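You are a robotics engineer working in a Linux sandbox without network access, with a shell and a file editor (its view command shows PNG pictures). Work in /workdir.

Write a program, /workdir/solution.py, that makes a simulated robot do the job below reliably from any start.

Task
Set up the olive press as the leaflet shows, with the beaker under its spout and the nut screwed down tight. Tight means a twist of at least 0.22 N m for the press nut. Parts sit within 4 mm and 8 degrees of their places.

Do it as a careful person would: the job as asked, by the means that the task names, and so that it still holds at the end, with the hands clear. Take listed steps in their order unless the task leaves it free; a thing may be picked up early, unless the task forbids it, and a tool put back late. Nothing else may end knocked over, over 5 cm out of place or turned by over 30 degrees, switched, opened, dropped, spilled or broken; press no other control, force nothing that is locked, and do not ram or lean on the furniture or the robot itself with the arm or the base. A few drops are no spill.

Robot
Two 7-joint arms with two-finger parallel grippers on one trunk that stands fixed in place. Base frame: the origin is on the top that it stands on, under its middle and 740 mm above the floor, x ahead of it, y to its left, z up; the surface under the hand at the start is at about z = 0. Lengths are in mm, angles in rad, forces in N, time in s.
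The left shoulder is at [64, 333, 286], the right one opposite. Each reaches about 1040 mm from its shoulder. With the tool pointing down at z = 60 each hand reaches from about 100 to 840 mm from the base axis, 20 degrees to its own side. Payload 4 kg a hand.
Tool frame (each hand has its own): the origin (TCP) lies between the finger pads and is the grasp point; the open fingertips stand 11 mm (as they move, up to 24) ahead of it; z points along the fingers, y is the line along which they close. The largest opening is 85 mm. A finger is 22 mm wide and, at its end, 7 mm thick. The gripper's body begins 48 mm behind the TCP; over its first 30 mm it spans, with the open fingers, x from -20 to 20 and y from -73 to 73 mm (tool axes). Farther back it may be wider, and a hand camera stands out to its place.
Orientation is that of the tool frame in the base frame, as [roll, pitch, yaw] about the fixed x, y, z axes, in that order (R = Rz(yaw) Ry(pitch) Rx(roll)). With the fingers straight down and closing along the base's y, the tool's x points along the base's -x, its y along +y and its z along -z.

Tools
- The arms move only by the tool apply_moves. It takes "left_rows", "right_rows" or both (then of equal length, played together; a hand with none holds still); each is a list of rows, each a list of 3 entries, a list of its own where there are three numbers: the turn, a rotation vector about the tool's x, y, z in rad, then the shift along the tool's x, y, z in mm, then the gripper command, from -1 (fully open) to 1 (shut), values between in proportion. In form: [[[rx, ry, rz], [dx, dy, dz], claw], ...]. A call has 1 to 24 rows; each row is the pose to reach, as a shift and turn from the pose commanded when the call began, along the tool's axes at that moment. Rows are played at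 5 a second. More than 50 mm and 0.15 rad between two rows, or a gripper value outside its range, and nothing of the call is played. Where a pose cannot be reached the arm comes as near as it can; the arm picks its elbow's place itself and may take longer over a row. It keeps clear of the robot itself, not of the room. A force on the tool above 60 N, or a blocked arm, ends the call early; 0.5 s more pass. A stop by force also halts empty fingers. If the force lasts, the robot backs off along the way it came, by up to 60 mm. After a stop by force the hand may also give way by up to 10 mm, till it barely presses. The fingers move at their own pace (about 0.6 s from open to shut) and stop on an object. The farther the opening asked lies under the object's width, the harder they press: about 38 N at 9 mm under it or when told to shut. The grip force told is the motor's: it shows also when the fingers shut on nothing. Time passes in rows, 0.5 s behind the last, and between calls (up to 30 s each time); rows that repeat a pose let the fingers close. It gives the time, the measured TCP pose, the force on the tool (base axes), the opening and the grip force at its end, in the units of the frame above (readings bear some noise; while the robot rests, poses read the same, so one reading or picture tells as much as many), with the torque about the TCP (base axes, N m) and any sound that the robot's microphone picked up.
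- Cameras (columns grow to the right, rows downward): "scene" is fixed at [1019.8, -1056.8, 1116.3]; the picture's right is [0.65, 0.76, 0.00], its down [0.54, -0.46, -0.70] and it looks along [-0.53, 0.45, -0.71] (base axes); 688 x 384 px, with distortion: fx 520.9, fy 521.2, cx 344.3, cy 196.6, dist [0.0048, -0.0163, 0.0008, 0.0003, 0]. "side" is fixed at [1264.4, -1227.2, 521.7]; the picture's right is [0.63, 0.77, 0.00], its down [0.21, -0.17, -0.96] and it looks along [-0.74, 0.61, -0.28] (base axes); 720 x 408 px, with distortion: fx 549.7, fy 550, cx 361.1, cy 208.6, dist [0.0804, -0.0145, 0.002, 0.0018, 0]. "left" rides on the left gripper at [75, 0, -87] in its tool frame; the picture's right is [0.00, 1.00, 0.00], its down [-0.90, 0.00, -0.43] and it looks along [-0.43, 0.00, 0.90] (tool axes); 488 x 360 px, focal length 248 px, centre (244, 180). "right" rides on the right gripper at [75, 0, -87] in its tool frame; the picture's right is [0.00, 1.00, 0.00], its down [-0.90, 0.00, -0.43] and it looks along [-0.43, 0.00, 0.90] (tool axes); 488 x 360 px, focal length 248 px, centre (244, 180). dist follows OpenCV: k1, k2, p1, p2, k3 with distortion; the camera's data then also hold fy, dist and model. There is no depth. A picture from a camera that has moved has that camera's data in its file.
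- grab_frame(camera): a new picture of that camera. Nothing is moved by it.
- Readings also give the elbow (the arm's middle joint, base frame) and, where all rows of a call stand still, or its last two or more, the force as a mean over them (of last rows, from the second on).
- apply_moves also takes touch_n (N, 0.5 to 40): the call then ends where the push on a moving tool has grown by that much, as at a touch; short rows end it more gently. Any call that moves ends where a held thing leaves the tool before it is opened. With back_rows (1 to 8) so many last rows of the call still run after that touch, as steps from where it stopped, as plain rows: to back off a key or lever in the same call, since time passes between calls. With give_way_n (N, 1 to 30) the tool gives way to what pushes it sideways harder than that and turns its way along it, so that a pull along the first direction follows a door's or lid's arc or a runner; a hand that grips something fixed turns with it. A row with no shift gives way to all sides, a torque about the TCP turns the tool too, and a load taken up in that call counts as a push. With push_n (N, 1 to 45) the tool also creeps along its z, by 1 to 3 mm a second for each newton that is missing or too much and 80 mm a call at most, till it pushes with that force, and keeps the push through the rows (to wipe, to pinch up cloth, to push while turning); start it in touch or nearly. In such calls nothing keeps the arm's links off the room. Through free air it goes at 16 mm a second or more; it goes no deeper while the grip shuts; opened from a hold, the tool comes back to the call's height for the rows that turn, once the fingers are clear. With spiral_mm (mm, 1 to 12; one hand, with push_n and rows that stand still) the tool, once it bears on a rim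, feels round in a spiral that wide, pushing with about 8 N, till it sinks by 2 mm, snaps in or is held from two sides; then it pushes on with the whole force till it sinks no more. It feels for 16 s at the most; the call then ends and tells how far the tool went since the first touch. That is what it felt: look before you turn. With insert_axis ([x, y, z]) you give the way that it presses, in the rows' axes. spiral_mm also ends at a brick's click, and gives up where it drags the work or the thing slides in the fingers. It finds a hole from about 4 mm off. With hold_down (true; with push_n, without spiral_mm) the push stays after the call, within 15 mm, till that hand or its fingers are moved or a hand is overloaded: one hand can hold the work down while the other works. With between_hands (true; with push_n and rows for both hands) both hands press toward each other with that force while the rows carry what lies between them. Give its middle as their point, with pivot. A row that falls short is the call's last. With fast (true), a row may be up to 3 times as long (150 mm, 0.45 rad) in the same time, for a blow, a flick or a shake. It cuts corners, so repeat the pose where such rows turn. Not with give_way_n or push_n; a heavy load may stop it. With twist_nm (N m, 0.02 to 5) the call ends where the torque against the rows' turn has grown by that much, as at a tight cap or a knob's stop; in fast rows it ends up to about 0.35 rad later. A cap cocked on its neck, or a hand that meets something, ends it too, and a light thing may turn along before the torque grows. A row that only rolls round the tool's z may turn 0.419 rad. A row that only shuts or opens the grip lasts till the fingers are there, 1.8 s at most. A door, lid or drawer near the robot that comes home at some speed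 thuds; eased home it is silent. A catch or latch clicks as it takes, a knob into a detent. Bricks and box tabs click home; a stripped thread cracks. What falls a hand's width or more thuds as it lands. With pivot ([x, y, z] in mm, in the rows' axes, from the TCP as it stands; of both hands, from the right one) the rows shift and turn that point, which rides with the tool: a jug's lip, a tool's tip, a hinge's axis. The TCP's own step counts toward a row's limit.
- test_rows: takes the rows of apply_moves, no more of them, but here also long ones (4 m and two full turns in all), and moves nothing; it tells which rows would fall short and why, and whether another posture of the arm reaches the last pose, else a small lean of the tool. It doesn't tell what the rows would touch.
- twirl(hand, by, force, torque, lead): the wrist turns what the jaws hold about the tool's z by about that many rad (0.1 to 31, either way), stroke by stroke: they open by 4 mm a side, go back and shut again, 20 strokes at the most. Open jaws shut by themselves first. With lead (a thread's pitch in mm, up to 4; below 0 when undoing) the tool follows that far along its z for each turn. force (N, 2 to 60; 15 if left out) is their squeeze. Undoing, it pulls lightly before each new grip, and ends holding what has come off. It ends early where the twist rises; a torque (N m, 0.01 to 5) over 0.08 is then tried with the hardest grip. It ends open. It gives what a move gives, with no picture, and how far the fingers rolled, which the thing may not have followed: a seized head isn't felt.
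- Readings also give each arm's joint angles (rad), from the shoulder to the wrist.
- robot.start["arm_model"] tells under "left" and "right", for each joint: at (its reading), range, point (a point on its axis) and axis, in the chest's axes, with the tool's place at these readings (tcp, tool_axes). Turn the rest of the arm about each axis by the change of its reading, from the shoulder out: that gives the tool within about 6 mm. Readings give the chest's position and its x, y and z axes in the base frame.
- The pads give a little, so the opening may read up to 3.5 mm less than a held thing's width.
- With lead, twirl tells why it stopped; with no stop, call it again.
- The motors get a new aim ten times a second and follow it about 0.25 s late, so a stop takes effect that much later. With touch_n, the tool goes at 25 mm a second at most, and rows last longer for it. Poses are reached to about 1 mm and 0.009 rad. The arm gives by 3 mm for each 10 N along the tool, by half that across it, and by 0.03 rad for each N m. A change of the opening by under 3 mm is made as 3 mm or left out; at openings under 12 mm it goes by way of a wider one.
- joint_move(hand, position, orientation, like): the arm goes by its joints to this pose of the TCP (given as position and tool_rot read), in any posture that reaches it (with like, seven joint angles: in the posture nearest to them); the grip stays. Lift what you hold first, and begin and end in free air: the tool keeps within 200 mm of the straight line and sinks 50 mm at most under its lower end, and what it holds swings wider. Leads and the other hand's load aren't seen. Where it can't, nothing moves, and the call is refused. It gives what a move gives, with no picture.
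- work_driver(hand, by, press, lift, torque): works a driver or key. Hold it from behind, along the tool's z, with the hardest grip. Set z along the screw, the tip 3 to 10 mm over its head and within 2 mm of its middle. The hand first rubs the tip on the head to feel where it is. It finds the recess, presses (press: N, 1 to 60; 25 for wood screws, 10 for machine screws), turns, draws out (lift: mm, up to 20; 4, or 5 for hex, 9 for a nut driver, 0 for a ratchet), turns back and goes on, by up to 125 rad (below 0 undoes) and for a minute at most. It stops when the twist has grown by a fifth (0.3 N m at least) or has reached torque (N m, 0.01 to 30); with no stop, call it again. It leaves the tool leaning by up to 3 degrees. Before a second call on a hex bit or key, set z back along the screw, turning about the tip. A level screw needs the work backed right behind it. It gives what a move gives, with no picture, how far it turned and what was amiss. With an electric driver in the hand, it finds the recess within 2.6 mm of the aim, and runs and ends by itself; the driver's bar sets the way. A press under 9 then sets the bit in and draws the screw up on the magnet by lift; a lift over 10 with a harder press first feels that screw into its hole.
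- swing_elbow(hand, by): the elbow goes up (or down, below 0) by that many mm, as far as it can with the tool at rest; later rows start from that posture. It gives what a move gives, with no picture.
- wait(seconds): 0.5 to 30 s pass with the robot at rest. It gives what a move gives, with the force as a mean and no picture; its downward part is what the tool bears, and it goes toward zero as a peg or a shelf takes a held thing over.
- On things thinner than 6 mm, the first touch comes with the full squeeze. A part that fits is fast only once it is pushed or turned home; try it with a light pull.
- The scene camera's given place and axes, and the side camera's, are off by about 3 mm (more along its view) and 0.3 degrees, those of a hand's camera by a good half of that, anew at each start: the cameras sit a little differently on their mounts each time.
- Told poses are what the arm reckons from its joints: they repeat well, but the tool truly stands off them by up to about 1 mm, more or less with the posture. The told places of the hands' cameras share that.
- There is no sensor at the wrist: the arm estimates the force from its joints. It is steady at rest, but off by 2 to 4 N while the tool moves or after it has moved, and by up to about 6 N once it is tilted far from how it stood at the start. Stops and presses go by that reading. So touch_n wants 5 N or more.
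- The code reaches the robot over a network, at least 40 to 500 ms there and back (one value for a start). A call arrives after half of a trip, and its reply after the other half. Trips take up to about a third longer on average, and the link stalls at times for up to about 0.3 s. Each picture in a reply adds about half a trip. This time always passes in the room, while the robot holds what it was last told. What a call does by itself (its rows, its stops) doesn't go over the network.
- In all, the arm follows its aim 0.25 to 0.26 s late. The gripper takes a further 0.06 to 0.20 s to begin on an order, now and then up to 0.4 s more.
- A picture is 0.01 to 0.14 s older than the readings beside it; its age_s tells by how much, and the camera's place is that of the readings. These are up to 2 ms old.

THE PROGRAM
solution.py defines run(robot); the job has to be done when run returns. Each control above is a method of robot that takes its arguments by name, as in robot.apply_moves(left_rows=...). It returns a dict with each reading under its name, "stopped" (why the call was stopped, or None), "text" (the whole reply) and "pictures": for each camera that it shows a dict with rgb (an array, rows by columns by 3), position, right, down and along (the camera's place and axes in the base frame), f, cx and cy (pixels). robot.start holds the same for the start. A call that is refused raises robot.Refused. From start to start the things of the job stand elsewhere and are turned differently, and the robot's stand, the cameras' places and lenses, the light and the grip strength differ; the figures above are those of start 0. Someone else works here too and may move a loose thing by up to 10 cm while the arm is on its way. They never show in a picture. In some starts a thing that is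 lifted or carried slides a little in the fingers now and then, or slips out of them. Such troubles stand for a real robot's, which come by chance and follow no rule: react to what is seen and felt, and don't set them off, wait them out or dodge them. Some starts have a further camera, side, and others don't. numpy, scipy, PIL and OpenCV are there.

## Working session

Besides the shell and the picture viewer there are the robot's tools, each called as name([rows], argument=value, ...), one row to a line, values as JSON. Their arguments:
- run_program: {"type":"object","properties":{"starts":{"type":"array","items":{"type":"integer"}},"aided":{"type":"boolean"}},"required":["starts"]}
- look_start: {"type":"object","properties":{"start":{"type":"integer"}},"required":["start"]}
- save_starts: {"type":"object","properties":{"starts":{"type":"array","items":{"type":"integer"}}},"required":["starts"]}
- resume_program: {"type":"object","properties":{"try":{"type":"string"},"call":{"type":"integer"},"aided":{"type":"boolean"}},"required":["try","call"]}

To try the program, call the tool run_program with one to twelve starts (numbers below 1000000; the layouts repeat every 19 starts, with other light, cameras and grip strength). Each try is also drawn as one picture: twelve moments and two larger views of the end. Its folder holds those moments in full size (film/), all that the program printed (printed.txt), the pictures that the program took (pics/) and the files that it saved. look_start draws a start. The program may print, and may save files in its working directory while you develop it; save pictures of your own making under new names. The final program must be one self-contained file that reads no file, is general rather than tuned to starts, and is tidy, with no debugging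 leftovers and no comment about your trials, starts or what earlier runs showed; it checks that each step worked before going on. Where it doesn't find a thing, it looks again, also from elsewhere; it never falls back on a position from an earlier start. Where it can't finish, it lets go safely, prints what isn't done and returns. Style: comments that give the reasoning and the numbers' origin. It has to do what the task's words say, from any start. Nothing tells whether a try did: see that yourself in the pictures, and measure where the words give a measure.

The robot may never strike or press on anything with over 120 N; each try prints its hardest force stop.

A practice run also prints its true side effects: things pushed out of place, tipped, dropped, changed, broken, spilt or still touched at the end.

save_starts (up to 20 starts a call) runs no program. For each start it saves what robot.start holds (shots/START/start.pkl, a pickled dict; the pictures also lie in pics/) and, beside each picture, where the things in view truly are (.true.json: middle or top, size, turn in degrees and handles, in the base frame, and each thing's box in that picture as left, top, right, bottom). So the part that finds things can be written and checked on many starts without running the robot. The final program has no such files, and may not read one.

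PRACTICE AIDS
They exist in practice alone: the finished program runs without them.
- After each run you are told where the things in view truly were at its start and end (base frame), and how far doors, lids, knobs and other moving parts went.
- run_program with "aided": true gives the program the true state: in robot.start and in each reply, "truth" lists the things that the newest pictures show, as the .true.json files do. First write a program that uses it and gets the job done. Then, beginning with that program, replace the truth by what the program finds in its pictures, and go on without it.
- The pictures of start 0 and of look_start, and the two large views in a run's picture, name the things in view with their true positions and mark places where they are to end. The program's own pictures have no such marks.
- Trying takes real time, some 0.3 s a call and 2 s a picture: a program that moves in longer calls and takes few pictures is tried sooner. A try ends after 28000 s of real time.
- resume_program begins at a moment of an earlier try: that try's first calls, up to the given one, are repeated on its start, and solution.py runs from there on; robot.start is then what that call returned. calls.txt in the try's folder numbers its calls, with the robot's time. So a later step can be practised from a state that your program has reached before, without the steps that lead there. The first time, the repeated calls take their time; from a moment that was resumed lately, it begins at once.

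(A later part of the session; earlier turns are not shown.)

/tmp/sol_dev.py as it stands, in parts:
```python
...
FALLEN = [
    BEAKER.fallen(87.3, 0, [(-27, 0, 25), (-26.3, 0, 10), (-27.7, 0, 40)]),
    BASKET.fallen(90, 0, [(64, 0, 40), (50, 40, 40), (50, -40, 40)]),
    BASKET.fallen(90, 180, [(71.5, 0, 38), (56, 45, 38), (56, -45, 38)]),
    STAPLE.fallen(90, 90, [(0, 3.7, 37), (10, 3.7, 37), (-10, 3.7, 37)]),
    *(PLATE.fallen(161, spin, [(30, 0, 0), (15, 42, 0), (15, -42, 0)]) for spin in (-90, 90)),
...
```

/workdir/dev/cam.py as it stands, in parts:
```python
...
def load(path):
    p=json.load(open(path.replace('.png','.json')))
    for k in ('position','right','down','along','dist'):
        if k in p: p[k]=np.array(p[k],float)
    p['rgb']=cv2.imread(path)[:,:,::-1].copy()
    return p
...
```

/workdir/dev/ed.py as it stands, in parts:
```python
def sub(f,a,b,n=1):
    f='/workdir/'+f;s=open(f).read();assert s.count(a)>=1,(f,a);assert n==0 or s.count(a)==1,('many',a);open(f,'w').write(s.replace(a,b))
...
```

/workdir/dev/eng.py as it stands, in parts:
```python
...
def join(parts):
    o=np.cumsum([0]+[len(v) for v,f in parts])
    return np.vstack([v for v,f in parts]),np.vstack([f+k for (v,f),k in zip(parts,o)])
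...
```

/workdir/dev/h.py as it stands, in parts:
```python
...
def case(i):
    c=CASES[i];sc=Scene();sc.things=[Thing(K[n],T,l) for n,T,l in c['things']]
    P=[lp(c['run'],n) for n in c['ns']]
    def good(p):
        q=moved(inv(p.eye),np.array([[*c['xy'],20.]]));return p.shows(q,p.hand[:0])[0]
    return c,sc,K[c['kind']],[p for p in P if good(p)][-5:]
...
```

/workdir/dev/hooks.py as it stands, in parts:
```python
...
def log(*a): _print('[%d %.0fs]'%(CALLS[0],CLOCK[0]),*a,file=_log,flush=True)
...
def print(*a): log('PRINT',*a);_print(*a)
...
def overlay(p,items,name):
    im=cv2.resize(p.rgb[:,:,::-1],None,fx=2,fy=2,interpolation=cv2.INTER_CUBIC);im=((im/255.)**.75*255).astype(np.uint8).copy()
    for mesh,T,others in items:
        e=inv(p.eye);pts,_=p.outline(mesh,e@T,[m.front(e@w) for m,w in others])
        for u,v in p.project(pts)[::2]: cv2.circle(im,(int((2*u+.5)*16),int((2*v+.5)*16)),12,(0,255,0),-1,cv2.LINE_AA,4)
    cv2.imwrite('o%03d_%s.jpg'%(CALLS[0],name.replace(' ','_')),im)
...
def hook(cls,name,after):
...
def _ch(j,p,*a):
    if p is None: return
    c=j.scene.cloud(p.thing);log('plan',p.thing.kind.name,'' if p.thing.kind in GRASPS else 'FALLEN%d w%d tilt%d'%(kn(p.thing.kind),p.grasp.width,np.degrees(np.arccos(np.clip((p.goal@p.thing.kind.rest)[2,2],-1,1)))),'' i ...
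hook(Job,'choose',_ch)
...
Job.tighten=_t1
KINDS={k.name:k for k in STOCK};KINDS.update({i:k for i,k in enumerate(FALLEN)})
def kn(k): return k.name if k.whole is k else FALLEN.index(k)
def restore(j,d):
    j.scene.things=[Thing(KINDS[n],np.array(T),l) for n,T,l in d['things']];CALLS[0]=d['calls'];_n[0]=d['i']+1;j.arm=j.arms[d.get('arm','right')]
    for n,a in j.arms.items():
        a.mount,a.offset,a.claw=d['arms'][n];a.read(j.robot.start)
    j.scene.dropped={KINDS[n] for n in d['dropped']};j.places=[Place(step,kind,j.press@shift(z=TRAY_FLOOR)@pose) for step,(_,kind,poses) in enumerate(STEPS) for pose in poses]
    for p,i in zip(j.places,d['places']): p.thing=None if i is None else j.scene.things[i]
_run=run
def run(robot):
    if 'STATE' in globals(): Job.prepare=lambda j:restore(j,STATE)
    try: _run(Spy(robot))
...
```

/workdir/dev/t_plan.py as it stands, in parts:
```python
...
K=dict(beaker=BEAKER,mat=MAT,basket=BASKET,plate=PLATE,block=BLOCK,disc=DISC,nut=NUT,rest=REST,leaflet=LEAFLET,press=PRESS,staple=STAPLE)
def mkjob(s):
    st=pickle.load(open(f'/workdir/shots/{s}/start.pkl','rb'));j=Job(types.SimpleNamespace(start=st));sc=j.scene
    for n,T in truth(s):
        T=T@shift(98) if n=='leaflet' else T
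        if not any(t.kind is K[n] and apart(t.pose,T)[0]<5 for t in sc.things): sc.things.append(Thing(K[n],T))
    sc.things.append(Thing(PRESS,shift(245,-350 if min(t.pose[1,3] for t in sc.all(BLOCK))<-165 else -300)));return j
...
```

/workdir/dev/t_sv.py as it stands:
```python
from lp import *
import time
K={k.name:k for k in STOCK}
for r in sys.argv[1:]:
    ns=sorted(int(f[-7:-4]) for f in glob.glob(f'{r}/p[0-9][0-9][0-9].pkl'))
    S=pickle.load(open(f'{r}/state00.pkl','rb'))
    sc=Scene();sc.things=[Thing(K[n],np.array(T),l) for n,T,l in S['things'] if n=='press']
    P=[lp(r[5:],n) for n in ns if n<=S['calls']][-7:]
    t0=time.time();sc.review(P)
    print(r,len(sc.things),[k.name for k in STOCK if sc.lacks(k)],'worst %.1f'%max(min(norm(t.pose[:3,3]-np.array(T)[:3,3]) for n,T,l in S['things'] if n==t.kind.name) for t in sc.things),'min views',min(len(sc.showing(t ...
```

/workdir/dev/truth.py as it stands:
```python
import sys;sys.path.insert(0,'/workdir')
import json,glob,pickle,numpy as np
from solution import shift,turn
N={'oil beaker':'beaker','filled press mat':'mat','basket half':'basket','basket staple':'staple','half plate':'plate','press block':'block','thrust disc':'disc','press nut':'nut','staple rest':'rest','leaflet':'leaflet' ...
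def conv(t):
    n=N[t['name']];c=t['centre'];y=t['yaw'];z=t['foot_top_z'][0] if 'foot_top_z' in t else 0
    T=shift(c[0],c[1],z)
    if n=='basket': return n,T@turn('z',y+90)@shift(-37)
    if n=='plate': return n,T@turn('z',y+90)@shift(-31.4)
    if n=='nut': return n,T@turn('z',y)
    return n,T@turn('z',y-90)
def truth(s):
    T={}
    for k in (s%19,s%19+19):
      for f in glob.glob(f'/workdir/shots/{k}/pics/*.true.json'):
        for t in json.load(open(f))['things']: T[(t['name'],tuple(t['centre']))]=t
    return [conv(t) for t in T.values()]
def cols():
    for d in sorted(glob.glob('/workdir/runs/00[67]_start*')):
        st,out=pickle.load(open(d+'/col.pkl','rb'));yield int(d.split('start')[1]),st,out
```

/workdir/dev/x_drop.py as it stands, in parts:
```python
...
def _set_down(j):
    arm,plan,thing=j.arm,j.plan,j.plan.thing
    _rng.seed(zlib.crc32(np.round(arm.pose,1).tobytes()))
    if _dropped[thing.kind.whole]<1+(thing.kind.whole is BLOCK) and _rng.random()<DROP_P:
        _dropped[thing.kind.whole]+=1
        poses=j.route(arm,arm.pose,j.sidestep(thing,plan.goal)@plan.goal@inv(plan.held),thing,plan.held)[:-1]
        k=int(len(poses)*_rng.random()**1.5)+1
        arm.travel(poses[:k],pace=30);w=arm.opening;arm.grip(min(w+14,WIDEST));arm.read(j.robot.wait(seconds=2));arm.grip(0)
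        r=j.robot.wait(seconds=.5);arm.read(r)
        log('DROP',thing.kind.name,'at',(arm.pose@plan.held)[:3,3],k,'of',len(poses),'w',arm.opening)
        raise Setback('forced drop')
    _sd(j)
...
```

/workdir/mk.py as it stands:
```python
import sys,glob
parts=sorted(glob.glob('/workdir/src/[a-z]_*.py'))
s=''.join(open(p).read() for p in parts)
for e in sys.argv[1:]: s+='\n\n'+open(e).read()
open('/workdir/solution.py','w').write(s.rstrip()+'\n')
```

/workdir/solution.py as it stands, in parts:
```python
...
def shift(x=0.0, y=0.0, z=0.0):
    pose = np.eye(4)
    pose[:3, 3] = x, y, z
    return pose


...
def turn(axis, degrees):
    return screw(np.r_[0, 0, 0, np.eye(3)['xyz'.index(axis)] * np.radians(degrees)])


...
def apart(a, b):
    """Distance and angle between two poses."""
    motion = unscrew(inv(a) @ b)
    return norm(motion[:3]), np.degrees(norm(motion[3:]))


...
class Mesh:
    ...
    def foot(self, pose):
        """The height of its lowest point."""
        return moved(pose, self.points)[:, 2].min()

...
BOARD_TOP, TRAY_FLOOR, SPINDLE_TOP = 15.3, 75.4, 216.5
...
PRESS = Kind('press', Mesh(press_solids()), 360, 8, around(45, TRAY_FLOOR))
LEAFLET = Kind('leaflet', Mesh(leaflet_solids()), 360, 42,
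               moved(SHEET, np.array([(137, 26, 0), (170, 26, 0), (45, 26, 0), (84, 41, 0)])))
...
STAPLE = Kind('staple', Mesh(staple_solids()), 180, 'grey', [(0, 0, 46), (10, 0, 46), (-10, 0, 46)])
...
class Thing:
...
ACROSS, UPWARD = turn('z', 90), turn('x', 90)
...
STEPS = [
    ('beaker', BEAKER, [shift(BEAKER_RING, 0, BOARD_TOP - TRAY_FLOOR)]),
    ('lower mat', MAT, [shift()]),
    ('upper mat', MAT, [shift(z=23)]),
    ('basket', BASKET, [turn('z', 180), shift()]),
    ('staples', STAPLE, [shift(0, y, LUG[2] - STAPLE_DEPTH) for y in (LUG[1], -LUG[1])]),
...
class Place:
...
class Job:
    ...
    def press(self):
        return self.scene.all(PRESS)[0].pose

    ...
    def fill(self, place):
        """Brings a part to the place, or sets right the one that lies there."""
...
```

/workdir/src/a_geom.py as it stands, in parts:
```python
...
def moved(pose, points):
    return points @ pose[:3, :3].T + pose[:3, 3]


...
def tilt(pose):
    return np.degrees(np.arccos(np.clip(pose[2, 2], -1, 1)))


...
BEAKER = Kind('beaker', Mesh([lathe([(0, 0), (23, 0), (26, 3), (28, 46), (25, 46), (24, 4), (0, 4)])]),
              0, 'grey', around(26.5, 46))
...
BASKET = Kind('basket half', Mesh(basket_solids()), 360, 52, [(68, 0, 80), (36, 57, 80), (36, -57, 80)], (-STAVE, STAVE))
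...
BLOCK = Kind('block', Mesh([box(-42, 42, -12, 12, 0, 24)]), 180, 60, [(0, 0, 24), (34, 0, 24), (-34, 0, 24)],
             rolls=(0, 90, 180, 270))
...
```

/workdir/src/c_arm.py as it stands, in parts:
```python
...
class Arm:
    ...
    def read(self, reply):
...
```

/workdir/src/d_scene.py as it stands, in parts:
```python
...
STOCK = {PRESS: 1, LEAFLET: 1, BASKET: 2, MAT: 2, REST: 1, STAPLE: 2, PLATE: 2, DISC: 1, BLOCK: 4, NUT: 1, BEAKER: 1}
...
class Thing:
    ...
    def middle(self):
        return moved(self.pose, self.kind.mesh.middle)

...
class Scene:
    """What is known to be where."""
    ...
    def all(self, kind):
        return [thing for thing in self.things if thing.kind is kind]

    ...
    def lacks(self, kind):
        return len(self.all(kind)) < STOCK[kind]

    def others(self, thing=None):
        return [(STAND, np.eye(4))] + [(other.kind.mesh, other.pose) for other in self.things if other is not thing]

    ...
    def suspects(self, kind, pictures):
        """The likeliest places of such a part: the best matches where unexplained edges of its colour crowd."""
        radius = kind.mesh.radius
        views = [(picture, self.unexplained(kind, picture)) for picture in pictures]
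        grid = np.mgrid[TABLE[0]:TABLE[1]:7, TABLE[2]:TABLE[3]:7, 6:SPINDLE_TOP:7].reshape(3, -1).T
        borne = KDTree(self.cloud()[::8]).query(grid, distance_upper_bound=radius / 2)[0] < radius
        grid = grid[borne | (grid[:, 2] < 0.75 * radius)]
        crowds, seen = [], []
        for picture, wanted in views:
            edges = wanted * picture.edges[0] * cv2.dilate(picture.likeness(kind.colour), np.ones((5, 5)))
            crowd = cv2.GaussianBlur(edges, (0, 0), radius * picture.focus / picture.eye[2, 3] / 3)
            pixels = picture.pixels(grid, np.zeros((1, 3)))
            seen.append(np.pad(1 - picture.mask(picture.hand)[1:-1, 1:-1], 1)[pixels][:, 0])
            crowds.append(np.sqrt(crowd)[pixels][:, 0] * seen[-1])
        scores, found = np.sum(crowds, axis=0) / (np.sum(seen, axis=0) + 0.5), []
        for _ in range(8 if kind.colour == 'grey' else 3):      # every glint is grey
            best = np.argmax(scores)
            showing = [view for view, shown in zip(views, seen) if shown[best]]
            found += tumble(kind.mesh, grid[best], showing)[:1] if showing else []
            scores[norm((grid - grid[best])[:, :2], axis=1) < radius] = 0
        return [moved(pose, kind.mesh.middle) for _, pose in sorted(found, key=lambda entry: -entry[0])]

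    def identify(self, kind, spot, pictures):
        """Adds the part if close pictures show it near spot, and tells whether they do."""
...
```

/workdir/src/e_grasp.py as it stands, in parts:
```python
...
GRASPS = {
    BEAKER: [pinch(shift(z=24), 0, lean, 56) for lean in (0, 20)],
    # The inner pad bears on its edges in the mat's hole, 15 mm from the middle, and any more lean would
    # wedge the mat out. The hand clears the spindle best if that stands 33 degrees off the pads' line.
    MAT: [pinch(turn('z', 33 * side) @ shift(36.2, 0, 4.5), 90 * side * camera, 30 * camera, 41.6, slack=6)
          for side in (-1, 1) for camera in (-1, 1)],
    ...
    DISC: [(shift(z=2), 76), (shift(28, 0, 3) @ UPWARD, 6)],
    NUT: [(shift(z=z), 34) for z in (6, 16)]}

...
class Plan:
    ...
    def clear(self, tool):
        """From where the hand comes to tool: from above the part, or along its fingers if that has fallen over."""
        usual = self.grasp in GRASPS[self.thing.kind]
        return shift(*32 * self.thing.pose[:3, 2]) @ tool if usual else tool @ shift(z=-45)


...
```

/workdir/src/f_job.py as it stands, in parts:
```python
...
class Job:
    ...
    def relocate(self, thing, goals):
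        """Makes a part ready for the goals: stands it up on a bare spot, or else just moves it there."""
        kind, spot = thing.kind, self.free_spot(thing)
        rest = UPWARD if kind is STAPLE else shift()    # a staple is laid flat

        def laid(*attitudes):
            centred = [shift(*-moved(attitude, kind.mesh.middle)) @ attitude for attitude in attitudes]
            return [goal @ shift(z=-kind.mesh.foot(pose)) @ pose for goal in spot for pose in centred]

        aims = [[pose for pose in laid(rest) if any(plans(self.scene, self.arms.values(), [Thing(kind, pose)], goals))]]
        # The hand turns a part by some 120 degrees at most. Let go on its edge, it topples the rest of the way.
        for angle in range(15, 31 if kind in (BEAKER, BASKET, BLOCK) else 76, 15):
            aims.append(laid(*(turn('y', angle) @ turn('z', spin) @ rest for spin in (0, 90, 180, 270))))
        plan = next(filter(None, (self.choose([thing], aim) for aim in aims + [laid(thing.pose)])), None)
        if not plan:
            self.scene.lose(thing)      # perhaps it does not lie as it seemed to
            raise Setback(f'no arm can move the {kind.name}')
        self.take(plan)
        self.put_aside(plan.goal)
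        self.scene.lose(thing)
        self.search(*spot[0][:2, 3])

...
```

```bash
cd /workdir; export OMP_NUM_THREADS=1 PYTHONPATH=$PYTHONPATH:dev; cat dev/lp.py; python3 -c "import solution"; time python3 dev/t_plan.py 0 1 2 3; ls runs | tail -20
```

```text
import sys;sys.path.insert(0,'/workdir')
import pickle,glob,numpy as np,cv2
from solution import *
np.set_printoptions(suppress=True,precision=1,linewidth=200)
def P6(T): u=unscrew(T);return np.r_[u[:3],np.degrees(u[3:])]
def lp(run,n):
    d=pickle.load(open(f'/workdir/runs/{run}/p{n:03d}.pkl','rb'))
    return Picture(dict(rgb=cv2.imdecode(d['png'],1),f=d['f'],cx=d['c'][0],cy=d['c'][1]),d['tool'],d['mount'],d['opening'])
def ov(p,items,k=6,box=None,gam=.75):
    im=cv2.resize(p.rgb[:,:,::-1],None,fx=k,fy=k,interpolation=cv2.INTER_CUBIC);im=((im/255.)**gam*255).astype(np.uint8).copy()
    for mesh,T,*o in items:
        e=inv(p.eye);pts,_=p.outline(mesh,e@T,[m.front(e@w) for m,w in (o[0] if o else [])])
        for u,v in p.project(pts): cv2.circle(im,(int((k*(u+.5)-.5)*16),int((k*(v+.5)-.5)*16)),16 if k>2 else 10,(0,255,0),-1,cv2.LINE_AA,4)
    return im if box is None else im[box[1]*k:box[3]*k,box[0]*k:box[2]*k]
def mont(ims,cols,out='/workdir/v/a.png'):
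    while len(ims)%cols: ims.append(0*ims[0])
    cv2.imwrite(out,np.vstack([np.hstack(ims[i:i+cols]) for i in range(0,len(ims),cols)]))
0 -300.0 4s eaker:r n8 l0 r20/19.6 e15/6 | mat:r n32 l-30 r19/3.4 e43/34 | mat:r n16 l-30 r19/3.8 e35/36 |  half:l n7 l32 r20/9.0 e20/30 |  half:r n1 l20 r20/8.9 e7/24 | taple:r n63 l-15 r10/3.0 e25/26 | taple:r n39 l-15 r10/3.0 e20/16 | plate:l n16 l11 r20/8.7 e27/20 | plate:r n4 l-11 r20/12.4 e20/29 | block:r n6 l-25 r20/2.1 e30/43 | block:r n4 l-25 r20/2.1 e48/42 | block:l n16 l25 r12/2.9 e30/20 | block:r n10 l-25 r6/3.6 e31/30 |  disc:r n4 l0 r20/11.2 e18/17 | nut:r n4 l0 r18/13.0 e23/23
1 -300.0 4s eaker:r n8 l0 r20/19.6 e11/6 | mat:r n32 l-30 r19/3.4 e39/34 | mat:r n16 l-30 r19/3.8 e38/36 |  half:l n6 l32 r20/9.0 e12/30 |  half:r n2 l20 r20/8.9 e6/24 | taple:r n54 l-15 r10/3.0 e27/26 | taple:r n30 l-15 r9/3.0 e22/16 | plate:l n16 l11 r20/8.7 e26/20 | plate:r n4 l-11 r20/12.4 e20/29 | block:r n7 l-25 r20/2.1 e38/43 | block:r n5 l-25 r20/2.1 e46/42 | block:r n24 l-25 r20/2.9 e47/18 | block:r n11 l-25 r7/3.6 e37/30 |  disc:r n4 l0 r20/11.2 e15/17 | nut:r n4 l0 r18/13.0 e27/23
2 -300.0 4s eaker:r n8 l20 r20/12.1 e25/5 | mat:r n32 l-30 r19/3.4 e41/34 | mat:r n16 l-30 r19/3.8 e39/36 |  half:l n8 l20 r20/9.0 e11/26 |  half:r n3 l20 r20/8.9 e10/24 | taple:r n69 l-15 r9/3.0 e26/26 | taple:r n43 l-15 r9/3.0 e21/16 | plate:l n16 l11 r20/8.7 e18/20 | plate:r n4 l0 r20/10.1 e29/14 | block:r n7 l-25 r19/2.1 e41/43 | block:r n6 l-25 r6/2.1 e11/42 | block:l n26 l25 r4/2.9 e17/20 | block:r n16 l-25 r20/3.6 e46/30 |  disc:r n4 l0 r20/11.2 e15/17 | nut:r n4 l0 r18/13.0 e23/23
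3 -300.0 3s eaker:r n8 l0 r20/19.6 e14/6 | mat:r n32 l-30 r19/3.4 e40/34 | mat:r n16 l-30 r19/3.8 e39/36 |  half:l n8 l32 r18/9.0 e15/30 |  half:r n1 l20 r20/8.4 e7/15 | taple:r n54 l-15 r9/3.0 e26/26 | taple:r n30 l-15 r9/3.0 e31/16 | plate:l n14 l11 r20/8.7 e22/20 | plate:r n4 l-11 r20/12.4 e21/29 | block:r n7 l-25 r20/2.1 e40/43 | block:r n6 l-25 r20/2.1 e30/42 | block:r n30 l-25 r20/2.9 e46/18 | block:r n15 l-25 r20/3.6 e39/30 |  disc:r n4 l0 r20/11.2 e13/17 | nut:r n4 l0 r18/13.0 e16/23
024_start68
024_start69
024_start70
024_start71
025_start64
025_start65
025_start67
025_start68
025_start69
025_start70
025_start71
025_start72
026_start64
026_start65
026_start66
026_start67
026_start68
026_start69
026_start70
026_start71
real	0m14.914s
user	0m14.497s
sys	0m0.408s
```

```bash
cd /workdir; export OMP_NUM_THREADS=1 PYTHONPATH=$PYTHONPATH:dev; time python3 dev/t_sv.py runs/026_start6[4-9] runs/026_start7[01] 2>&1 | tail -20
```

```text
runs/026_start64 18 [] worst 0.2 min views 2 33s
runs/026_start65 18 [] worst 0.4 min views 1 28s
runs/026_start66 18 [] worst 0.2 min views 1 33s
runs/026_start67 18 [] worst 0.1 min views 2 26s
runs/026_start68 18 [] worst 1.9 min views 2 37s
runs/026_start69 18 [] worst 1.4 min views 2 28s
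runs/026_start70 18 [] worst 0.6 min views 2 33s
runs/026_start71 18 [] worst 0.1 min views 2 32s
real	4m11.161s
user	4m10.389s
sys	0m0.561s
```

```bash
cd /workdir; export OMP_NUM_THREADS=1 PYTHONPATH=$PYTHONPATH:dev; python3 - <<'E'
import pickle
C=pickle.load(open('dev/cases.pkl','rb'))
for i,c in enumerate(C): print(i,{k:v for k,v in c.items() if k not in('things',)})
E
```

```text
0 {'run': '026_start64', 'kind': 'beaker', 'ns': [132, 137, 142], 'xy': array([ 321.9, -593.4]), 'centre': array([ 325., -593.,   23.]), 'tilt': 0}
1 {'run': '026_start64', 'kind': 'basket half', 'ns': [371, 376, 383, 390, 397, 405, 410], 'xy': array([ 395.3, -476.6]), 'centre': array([ 383., -502.,   37.]), 'tilt': 90}
2 {'run': '026_start64', 'kind': 'half plate', 'ns': [619, 626], 'xy': array([ 202.33853822, -299.313421  ]), 'centre': array([ 214., -300.,  137.]), 'tilt': 0}
3 {'run': '026_start64', 'kind': 'block', 'ns': [686, 691, 698, 705, 712, 719, 726, 731, 736], 'xy': array([ 314.9, -138.6]), 'centre': array([ 295., -112.,   12.]), 'tilt': 0}
4 {'run': '026_start64', 'kind': 'thrust disc', 'ns': [880, 886, 893, 900, 907, 914, 921, 927, 932], 'xy': array([ 351.8, -452.9]), 'centre': array([ 354., -453.,   15.]), 'tilt': 10}
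5 {'run': '026_start64', 'kind': 'nut', 'ns': [986, 990, 995, 1001, 1009, 1020, 1025, 1030, 1039, 1044, 1049, 1054], 'xy': array([ 285. , -251.3]), 'centre': array([425., -54.,  17.]), 'tilt': 90}
6 {'run': '026_start65', 'kind': 'mat', 'ns': [225, 230, 237, 243, 248, 254, 262], 'xy': array([ 341.9, -365. ]), 'centre': array([ 360., -413.,   64.]), 'tilt': 45}
7 {'run': '026_start65', 'kind': 'beaker', 'ns': [394, 399, 406, 413, 420, 427, 432], 'xy': array([ 388.3, -340.8]), 'centre': array([ 393., -320.,   39.]), 'tilt': 0}
8 {'run': '026_start65', 'kind': 'basket half', 'ns': [565, 577, 584, 589, 595], 'xy': array([ 185.99491355, -232.09385465]), 'centre': array([ 142., -599.,   40.]), 'tilt': 0}
9 {'run': '026_start66', 'kind': 'beaker', 'ns': [162, 167, 173, 179, 187], 'xy': array([ 398.3, -573.4]), 'centre': array([ 404., -629.,   26.]), 'tilt': 86}
10 {'run': '026_start66', 'kind': 'mat', 'ns': [317, 322, 329, 336, 341, 347, 355], 'xy': array([ 412.5, -487.2]), 'centre': array([ 376., -513.,   30.]), 'tilt': 21}
11 {'run': '026_start66', 'kind': 'mat', 'ns': [372, 377, 384, 390, 395, 401, 409], 'xy': array([ 337.7, -504.7]), 'centre': array([ 361., -510.,   28.]), 'tilt': 18}
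12 {'run': '026_start66', 'kind': 'basket half', 'ns': [569, 579, 586, 593, 598], 'xy': array([ 97.09730926, -99.74030816]), 'centre': array([86., 40., 43.]), 'tilt': 90}
13 {'run': '026_start67', 'kind': 'beaker', 'ns': [134, 142, 147], 'xy': array([ 396.4, -427.5]), 'centre': array([ 381., -425.,   31.]), 'tilt': 33}
14 {'run': '026_start67', 'kind': 'staple', 'ns': [490, 496, 503, 510, 517, 524, 531, 538, 543, 549, 557], 'xy': array([ 316.1, -514.9]), 'centre': array([ 314., -508.,   35.]), 'tilt': 0}
15 {'run': '026_start68', 'kind': 'beaker', 'ns': [141, 147, 152, 158, 166], 'xy': array([ 305.4, -581.1]), 'centre': array([ 337., -629.,   26.]), 'tilt': 86}
16 {'run': '026_start68', 'kind': 'mat', 'ns': [366, 371, 378, 384, 389, 396, 404], 'xy': array([ 428.8, -546.8]), 'centre': array([ 416., -596.,   24.]), 'tilt': 13}
17 {'run': '026_start68', 'kind': 'basket half', 'ns': [670, 675, 682, 689, 696, 703, 708], 'xy': array([ 396.4, -476. ]), 'centre': array([ 378., -427.,   45.]), 'tilt': 72}
18 {'run': '026_start68', 'kind': 'staple', 'ns': [841, 846, 851, 859, 864, 869, 879, 884, 890, 896], 'xy': array([ 302.5, -559.3]), 'centre': array([ 445., -448.,    4.]), 'tilt': 90}
19 {'run': '026_start69', 'kind': 'staple', 'ns': [355, 361, 368, 375, 382, 389, 396, 403, 408], 'xy': array([ 324.4, -489.9]), 'centre': array([ 397., -414.,   14.]), 'tilt': 118}
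20 {'run': '026_start69', 'kind': 'beaker', 'ns': [432, 441, 448, 454, 459, 465, 473], 'xy': array([ 399.4, -301.4]), 'centre': array([ 404., -274.,   39.]), 'tilt': 0}
21 {'run': '026_start69', 'kind': 'staple', 'ns': [820, 831, 838, 844, 851, 859, 866, 872, 877, 884, 892, 903, 908, 913, 923, 928, 934, 940], 'xy': array([ 249.12151274, -365.90943508]), 'centre': array([ 309., -427.,    4.]), 'tilt': 90}
22 {'run': '026_start70', 'kind': 'beaker', 'ns': [137, 143, 148], 'xy': array([ 232.5, -671.5]), 'centre': array([ 232., -672.,   23.]), 'tilt': 0}
23 {'run': '026_start70', 'kind': 'basket half', 'ns': [397, 407, 414, 421, 428, 433, 438], 'xy': array([196.59362996, -65.1026398 ]), 'centre': array([ 120., -111.,   40.]), 'tilt': 0}
24 {'run': '026_start70', 'kind': 'staple', 'ns': [534, 539, 546, 553, 560, 567, 574, 581, 586, 592, 600], 'xy': array([ 342.5, -407.3]), 'centre': array([ 292., -432.,   17.]), 'tilt': 90}
25 {'run': '026_start71', 'kind': 'beaker', 'ns': [133, 140, 145], 'xy': array([ 221.2, -672.2]), 'centre': array([ 224., -670.,   23.]), 'tilt': 0}
26 {'run': '026_start71', 'kind': 'mat', 'ns': [197, 202, 209, 215, 220], 'xy': array([ 412.4, -418.6]), 'centre': array([ 398., -443.,   21.]), 'tilt': 10}
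27 {'run': '026_start71', 'kind': 'basket half', 'ns': [352, 363, 370, 377, 384, 390, 395], 'xy': array([143.48024653,  -6.1755956 ]), 'centre': array([148., -66.,  40.]), 'tilt': 0}
28 {'run': '026_start71', 'kind': 'staple', 'ns': [582, 587, 594, 601, 608, 616, 621], 'xy': array([ 283.6, -438.4]), 'centre': array([ 338., -482.,    4.]), 'tilt': 90}
```

```bash
cd /workdir; export OMP_NUM_THREADS=1 PYTHONPATH=$PYTHONPATH:dev; cat > dev/t_case.py <<'E'
from h import *
for i in map(int,sys.argv[1:]):
    c,sc,k,P=case(i);t0=time.time();sc.dropped={k}
    n0=len(sc.all(k))
    if not sc.lacks(k): print(i,'not lacking');continue
    sp=sc.suspects(k,P);t1=time.time()
    d=[int(norm(s-c['centre'])) for s in sp]
    ok=sc.identify(k,sp[int(np.argmin(d))],P) if sp else None
    t=sc.things[-1]
    print(i,k.name,len(P),'suspects',d,'%.0fs'%(t1-t0),'ident',ok,ok and ((t.middle-c['centre']).round(),round(tilt(t.pose)),c['tilt']),'%.0fs'%(time.time()-t1),flush=True)
E
timeout 570 python3 dev/t_case.py 1 4 5 6 9 10 12 13 14
```

```text
1 basket half 5 suspects [1, 2, 228] 17s ident True (array([-0., -0., -0.]), 90, 90) 17s
4 thrust disc 5 suspects [1, 213, 158] 14s ident True (array([1., 0., 1.]), 10, 10) 8s
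5 nut 5 suspects [551, 489, 0] 7s ident False False 5s
6 mat 5 suspects [1, 2, 3] 19s ident True (array([-1., -1.,  2.]), 46, 45) 9s
9 beaker 5 suspects [2, 2, 2, 2, 91, 217, 244, 203] 39s ident False False 9s
10 mat 5 suspects [4, 5, 5] 18s ident True (array([0., 0., 3.]), 21, 21) 8s
12 basket half 4 suspects [24, 315, 400] 11s ident False False 6s
13 beaker 3 suspects [1, 2, 15, 251, 277, 332, 221, 177] 19s ident True (array([ 0., -1.,  1.]), 32, 33) 5s
14 staple 5 suspects [220, 198, 293, 345, 45, 212, 117, 154] 33s ident False False 7s
```

```bash
cd /workdir; export OMP_NUM_THREADS=1 PYTHONPATH=$PYTHONPATH:dev; cat dev/ed.py; cat > dev/t_res.py <<'E'
from t_plan import *
import solution
ATT={'beaker':[turn('y',86),turn('x',180)],'mat':[turn('y',20),turn('y',45)],
'basket':[turn('y',90),turn('y',-90),turn('x',180),turn('y',72)],
'staple':[turn('x',90),turn('y',-100),turn('x',180)],'plate':[turn('y',180+31),turn('y',180)@turn('x',19),turn('y',-90)],
'block':[turn('y',90),turn('y',20)],'disc':[turn('y',180+28),turn('y',15)],'nut':[turn('x',180),turn('x',90)]}
class Stop(Exception): pass
for name in sys.argv[1:]:
  k=K[name]
  for ai,A in enumerate(ATT[name]):
    line=[];t0=time.time()
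    for (x,y),yaw in zip([(400,-480),(380,-130),(400,-480),(180,-120)],(20,110,200,290)):
        j=mkjob(0);sc=j.scene
        sc.things=[t for t in sc.things if t.kind in(PRESS,LEAFLET)]
        steps=[(kk,g) for _,kk,ps in STEPS for g in ps];pl=None
        for kk,g in steps:
            pc=Place(0,kk,j.press@shift(z=TRAY_FLOOR)@g)
            if kk is k: break
            sc.things.append(Thing(kk,pc.pose,False))
        T=turn('z',yaw)@A@shift(*-k.mesh.middle);T=shift(x,y,-k.mesh.foot(T))@T
        th=Thing(k,T);sc.things.append(th)
        j.reaches=lambda *a:True
        def take(p): raise Stop(p)
        j.take=take
        try: j.fill(pc)
        except Stop as e:
            p=e.args[0];rest=UPWARD if k is STAPLE and p.goal[2,3]<50 else shift()
            line.append('%s %s w%d t%d m%.1f'%('DIRECT' if p.goal[2,3]>15 and apart(p.goal,j.press)[0]<250 and norm((p.goal-pc.pose)[:2,3])<20 else 'aside',p.arm.name[0],p.grasp.width,tilt(p.goal@inv(rest)),p.merit))
        except Setback as e: line.append('NONE')
    print(name,ai,round(tilt(A)),'%.0fs'%((time.time()-t0)/4),' | '.join(line),flush=True)
E
timeout 570 python3 dev/t_res.py beaker mat block disc nut
```

```text
def sub(f,a,b,n=1):
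    f='/workdir/'+f;s=open(f).read();assert s.count(a)>=1,(f,a);assert n==0 or s.count(a)==1,('many',a);open(f,'w').write(s.replace(a,b))
A,B,C,D,E,F=['src/'+x+'.py' for x in 'a_geom b_vision c_arm d_scene e_grasp f_job'.split()]
beaker 0 86 4s aside r w55 t0 m14.6 | aside r w55 t0 m14.8 | aside r w55 t0 m14.4 | aside l w55 t15 m14.7
beaker 1 180 8s aside r w55 t179 m15.0 | aside r w55 t180 m15.0 | aside r w55 t180 m15.0 | aside r w55 t180 m15.0
mat 0 20 1s DIRECT r w41 t0 m14.9 | DIRECT r w41 t0 m14.9 | DIRECT r w41 t0 m14.9 | DIRECT r w41 t0 m14.9
mat 1 45 1s DIRECT r w41 t0 m14.9 | DIRECT r w41 t0 m14.9 | DIRECT r w41 t0 m14.9 | DIRECT r w41 t0 m14.9
block 0 90 3s aside r w24 t0 m13.7 | DIRECT r w24 t0 m12.2 | aside r w24 t0 m13.5 | aside l w24 t29 m15.0
block 1 20 0s DIRECT r w24 t0 m13.5 | DIRECT r w24 t0 m13.7 | DIRECT r w24 t0 m13.5 | DIRECT r w24 t0 m11.4
disc 0 152 11s aside r w76 t59 m10.9 | aside r w76 t45 m9.6 | aside r w76 t45 m11.7 | aside r w76 t59 m10.8
disc 1 15 3s DIRECT r w32 t0 m16.7 | DIRECT r w32 t0 m16.5 | aside r w76 t15 m6.6 | aside l w32 t15 m16.3
nut 0 180 2s aside r w34 t59 m10.1 | aside r w34 t59 m10.6 | aside r w34 t59 m10.1 | aside r w34 t75 m9.5
nut 1 90 0s NONE | NONE | NONE | NONE
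```

```bash
cd /workdir; grep -n -A32 "^FALLEN" sol_old4.py | head -80; grep -n -B2 -A22 "^PINCHES\|^RESCUES\|def rescue" sol_old4.py | head -80
```

```text
317:FALLEN = [
318-    BEAKER.fallen(87.3, 0, [(-27, 0, 25), (-26.3, 0, 10), (-27.7, 0, 40)]),
319-    BASKET.fallen(90, 0, [(64, 0, 40), (50, 40, 40), (50, -40, 40)]),
320-    BASKET.fallen(90, 180, [(71.5, 0, 38), (56, 45, 38), (56, -45, 38)]),
321-    STAPLE.fallen(90, 90, [(0, 3.7, 37), (10, 3.7, 37), (-10, 3.7, 37)]),
322-    *(PLATE.fallen(161, spin, [(30, 0, 0), (43, 0, 0), (15, 42, 0), (15, -42, 0)]) for spin in (-90, 90)),
323-    BLOCK.fallen(90, 0, [(-42, 0, 12), (-42, 7, 12), (-42, -7, 12)], 90),
324-    DISC.fallen(180, 0, around(24, 0), 0),
325-    NUT.fallen(180, 0, [(0, 12, 0), (0, -12, 0), (58, 0, 6), (-58, 0, 6)], 180)]
326-
327-# --------------------------------------------------------------------------------------- pictures
328-
329-# Where a hand camera is meant to sit in the tool frame: it looks 25.5 degrees toward the fingers.
330-MOUNT = shift(75, 0, -87) @ turn('y', -25.5) @ turn('z', 90)
331-# How far it may sit off that: across and along its view (mm), then about these axes (rad).
332-MOUNT_SPREAD = np.array([1, 1, 2.5, 0.002, 0.002, 0.002])
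333-# Edges of the open hand that stand out against any background, in the tool frame, for y > 0.
334-FINGER_LINES = np.array([
335-    [(12.38, 43.37, 5.10), (11.93, 49.73, 5.75)], [(7.41, 41.47, 7.57), (-5.92, 41.59, 7.55)],
336-    [(-7.43, 41.29, 5.59), (-7.19, 40.95, -25.31)], [(9.84, 53.59, -3.28), (9.99, 53.68, -22.85)],
337-    [(10.07, 59.18, -34.31), (10.68, 64.58, -36.94)], [(12.91, 7.52, -50.58), (13.07, 14.34, -50.65)],
338-    [(14.74, 49.76, -31.12), (15.09, 51.38, -32.63)]])
339-DIRECTIONS = 12     # edges are sorted into so many bearings
340-
341-
342-class Picture:
343-    def __init__(self, shot, tool, mount, opening):
344-        self.tool, self.eye = tool, tool @ mount
345-        self.rgb, self.focus = shot['rgb'], shot['f']
346-        self.middle = np.array([shot['cx'], shot['cy']]) - 0.5
347-        self.size = np.array(self.rgb.shape[1::-1])
348-        # The square root evens out the contrast of edges in light and in shade.
349-        self.image = cv2.GaussianBlur(16 * np.sqrt(self.rgb.astype(np.float32)), (0, 0), 0.6)
```

```bash
cd /workdir; export OMP_NUM_THREADS=1 PYTHONPATH=$PYTHONPATH:dev; timeout 570 python3 dev/t_res.py basket staple plate
```

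```text
basket 0 90 1s aside r w26 t0 m14.8 | aside r w26 t0 m15.0 | aside r w26 t0 m15.0 | aside r w26 t0 m14.8
basket 1 90 3s aside r w7 t0 m15.3 | aside r w7 t0 m8.9 | aside r w7 t0 m14.4 | aside r w7 t0 m14.2
basket 2 180 1s aside r w26 t179 m15.0 | aside r w26 t180 m15.0 | aside r w26 t180 m15.0 | aside r w26 t180 m15.0
basket 3 72 1s DIRECT r w7 t0 m11.9 | DIRECT l w7 t0 m15.5 | DIRECT r w7 t0 m13.4 | aside r w26 t0 m14.9
staple 0 90 1s DIRECT r w34 t0 m9.6 | DIRECT l w34 t0 m10.7 | DIRECT l w34 t0 m8.1 | DIRECT l w34 t0 m10.7
staple 1 100 5s aside r w8 t45 m10.5 | aside l w8 t45 m15.0 | aside r w8 t45 m14.9 | aside r w8 t45 m13.3
staple 2 180 7s aside r w34 t59 m4.3 | aside l w34 t59 m4.7 | aside r w34 t59 m4.3 | aside l w34 t59 m4.7
plate 0 149 2s NONE | NONE | NONE | NONE
plate 1 161 5s aside r w12 t29 m5.5 | aside l w12 t29 m7.9 | aside r w59 t75 m12.9 | aside l w12 t29 m12.3
plate 2 90 3s aside r w12 t29 m13.7 | aside l w12 t29 m13.5 | aside r w12 t29 m13.7 | aside l w12 t29 m14.1
```

```bash
cd /workdir; export OMP_NUM_THREADS=1 PYTHONPATH=$PYTHONPATH:dev; python3 - <<'E'
from ed import *
sub(E,"NUT: [(shift(z=z), 34) for z in (6, 16)]}","NUT: [(shift(z=6), 34), (shift(z=16), 34), (shift(z=11) @ UPWARD, 22)]}")
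sub(F,"""        # The hand turns a part by some 120 degrees at most. Let go on its edge, it topples the rest of the way.
        for angle in range(15, 31 if kind in (BEAKER, BASKET, BLOCK) else 76, 15):
""","""        # The hand turns a part by some 120 degrees at most. Let go on its edge, a flat part topples the
        # rest of the way, while a tall one that stands on its head has to be laid on its side first.
        for angle in (15, 30, 90) if kind in (BEAKER, BASKET) else (15, 30, 45, 60, 75):
""")
sub(D,"""            scores[norm((grid - grid[best])[:, :2], axis=1) < radius] = 0
        return [moved(pose, kind.mesh.middle) for _, pose in sorted(found, key=lambda entry: -entry[0])]
""","""            scores[norm((grid - grid[best])[:, :2], axis=1) < 1.3 * radius] = 0
        spots = [moved(pose, kind.mesh.middle) for _, pose in sorted(found, key=lambda entry: -entry[0])]
        return [spot for i, spot in enumerate(spots) if all(norm(spot - better) > radius for better in spots[:i])]
""")
H='dev/hooks.py'
sub(H,"""'' if p.thing.kind in GRASPS else 'FALLEN%d w%d tilt%d'%(kn(p.thing.kind),p.grasp.width,np.degrees(np.arccos(np.clip((p.goal@p.thing.kind.rest)[2,2],-1,1))))""","""'' if tilt(p.thing.pose)<5 else 'FALLEN tilt%d w%d -> tilt%d'%(tilt(p.thing.pose),p.grasp.width,tilt(p.goal))""")
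sub(H,"KINDS={k.name:k for k in STOCK};KINDS.update({i:k for i,k in enumerate(FALLEN)})","KINDS={k.name:k for k in STOCK}")
sub(H,"def kn(k): return k.name if k.whole is k else FALLEN.index(k)","""def kn(k): return k.name
hook(Scene,'suspects',lambda s,r,k,P:log('  suspects',k.name,len(P),[x.round().astype(int).tolist() for x in r]))
def _id(s,r,k,spot,P):
    t=s.things[-1];log('  identify',k.name,len(P),spot.round(),r and (t.middle.round(),'tilt',round(tilt(t.pose))),'best shares',np.round(100*np.sort(TRACKS)[::-1][:4]).astype(int));TRACKS.clear()
    overlay(P[-1],[(k.mesh,t.pose,s.others(t))] if r else [],'ident')
hook(Scene,'identify',_id)
TRACKS=[];_track=track;_idn=Scene.identify
def track(*a,**k): r=_track(*a,**k);TRACKS.append(r[1]);return r
def _idn2(s,*a): TRACKS.clear();return _idn(s,*a)
Scene.identify=_idn2""")
X='dev/x_drop.py'
s=open(X).read().replace('.kind.whole','.kind').replace("_rng.random()**1.5","_rng.random()**3")
open(X,'w').write(s)
E
python3 mk.py; timeout 570 python3 dev/t_res.py nut beaker; python3 mk.py dev/hooks.py dev/x_drop.py; python3 -c "import solution"; rm -f log.txt joints.txt
```

```text
nut 0 180 2s aside r w34 t59 m10.1 | aside r w34 t59 m10.6 | aside r w34 t59 m10.1 | aside r w34 t75 m9.5
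nut 1 90 3s aside r w22 t29 m10.9 | aside r w22 t29 m11.4 | aside r w22 t29 m10.9 | aside r w22 t29 m6.6
beaker 0 86 4s aside r w55 t0 m14.6 | aside r w55 t0 m14.8 | aside r w55 t0 m14.4 | aside l w55 t15 m14.7
beaker 1 180 7s aside r w55 t89 m13.8 | aside l w55 t89 m15.0 | aside r w55 t89 m13.8 | aside l w55 t89 m14.8
```

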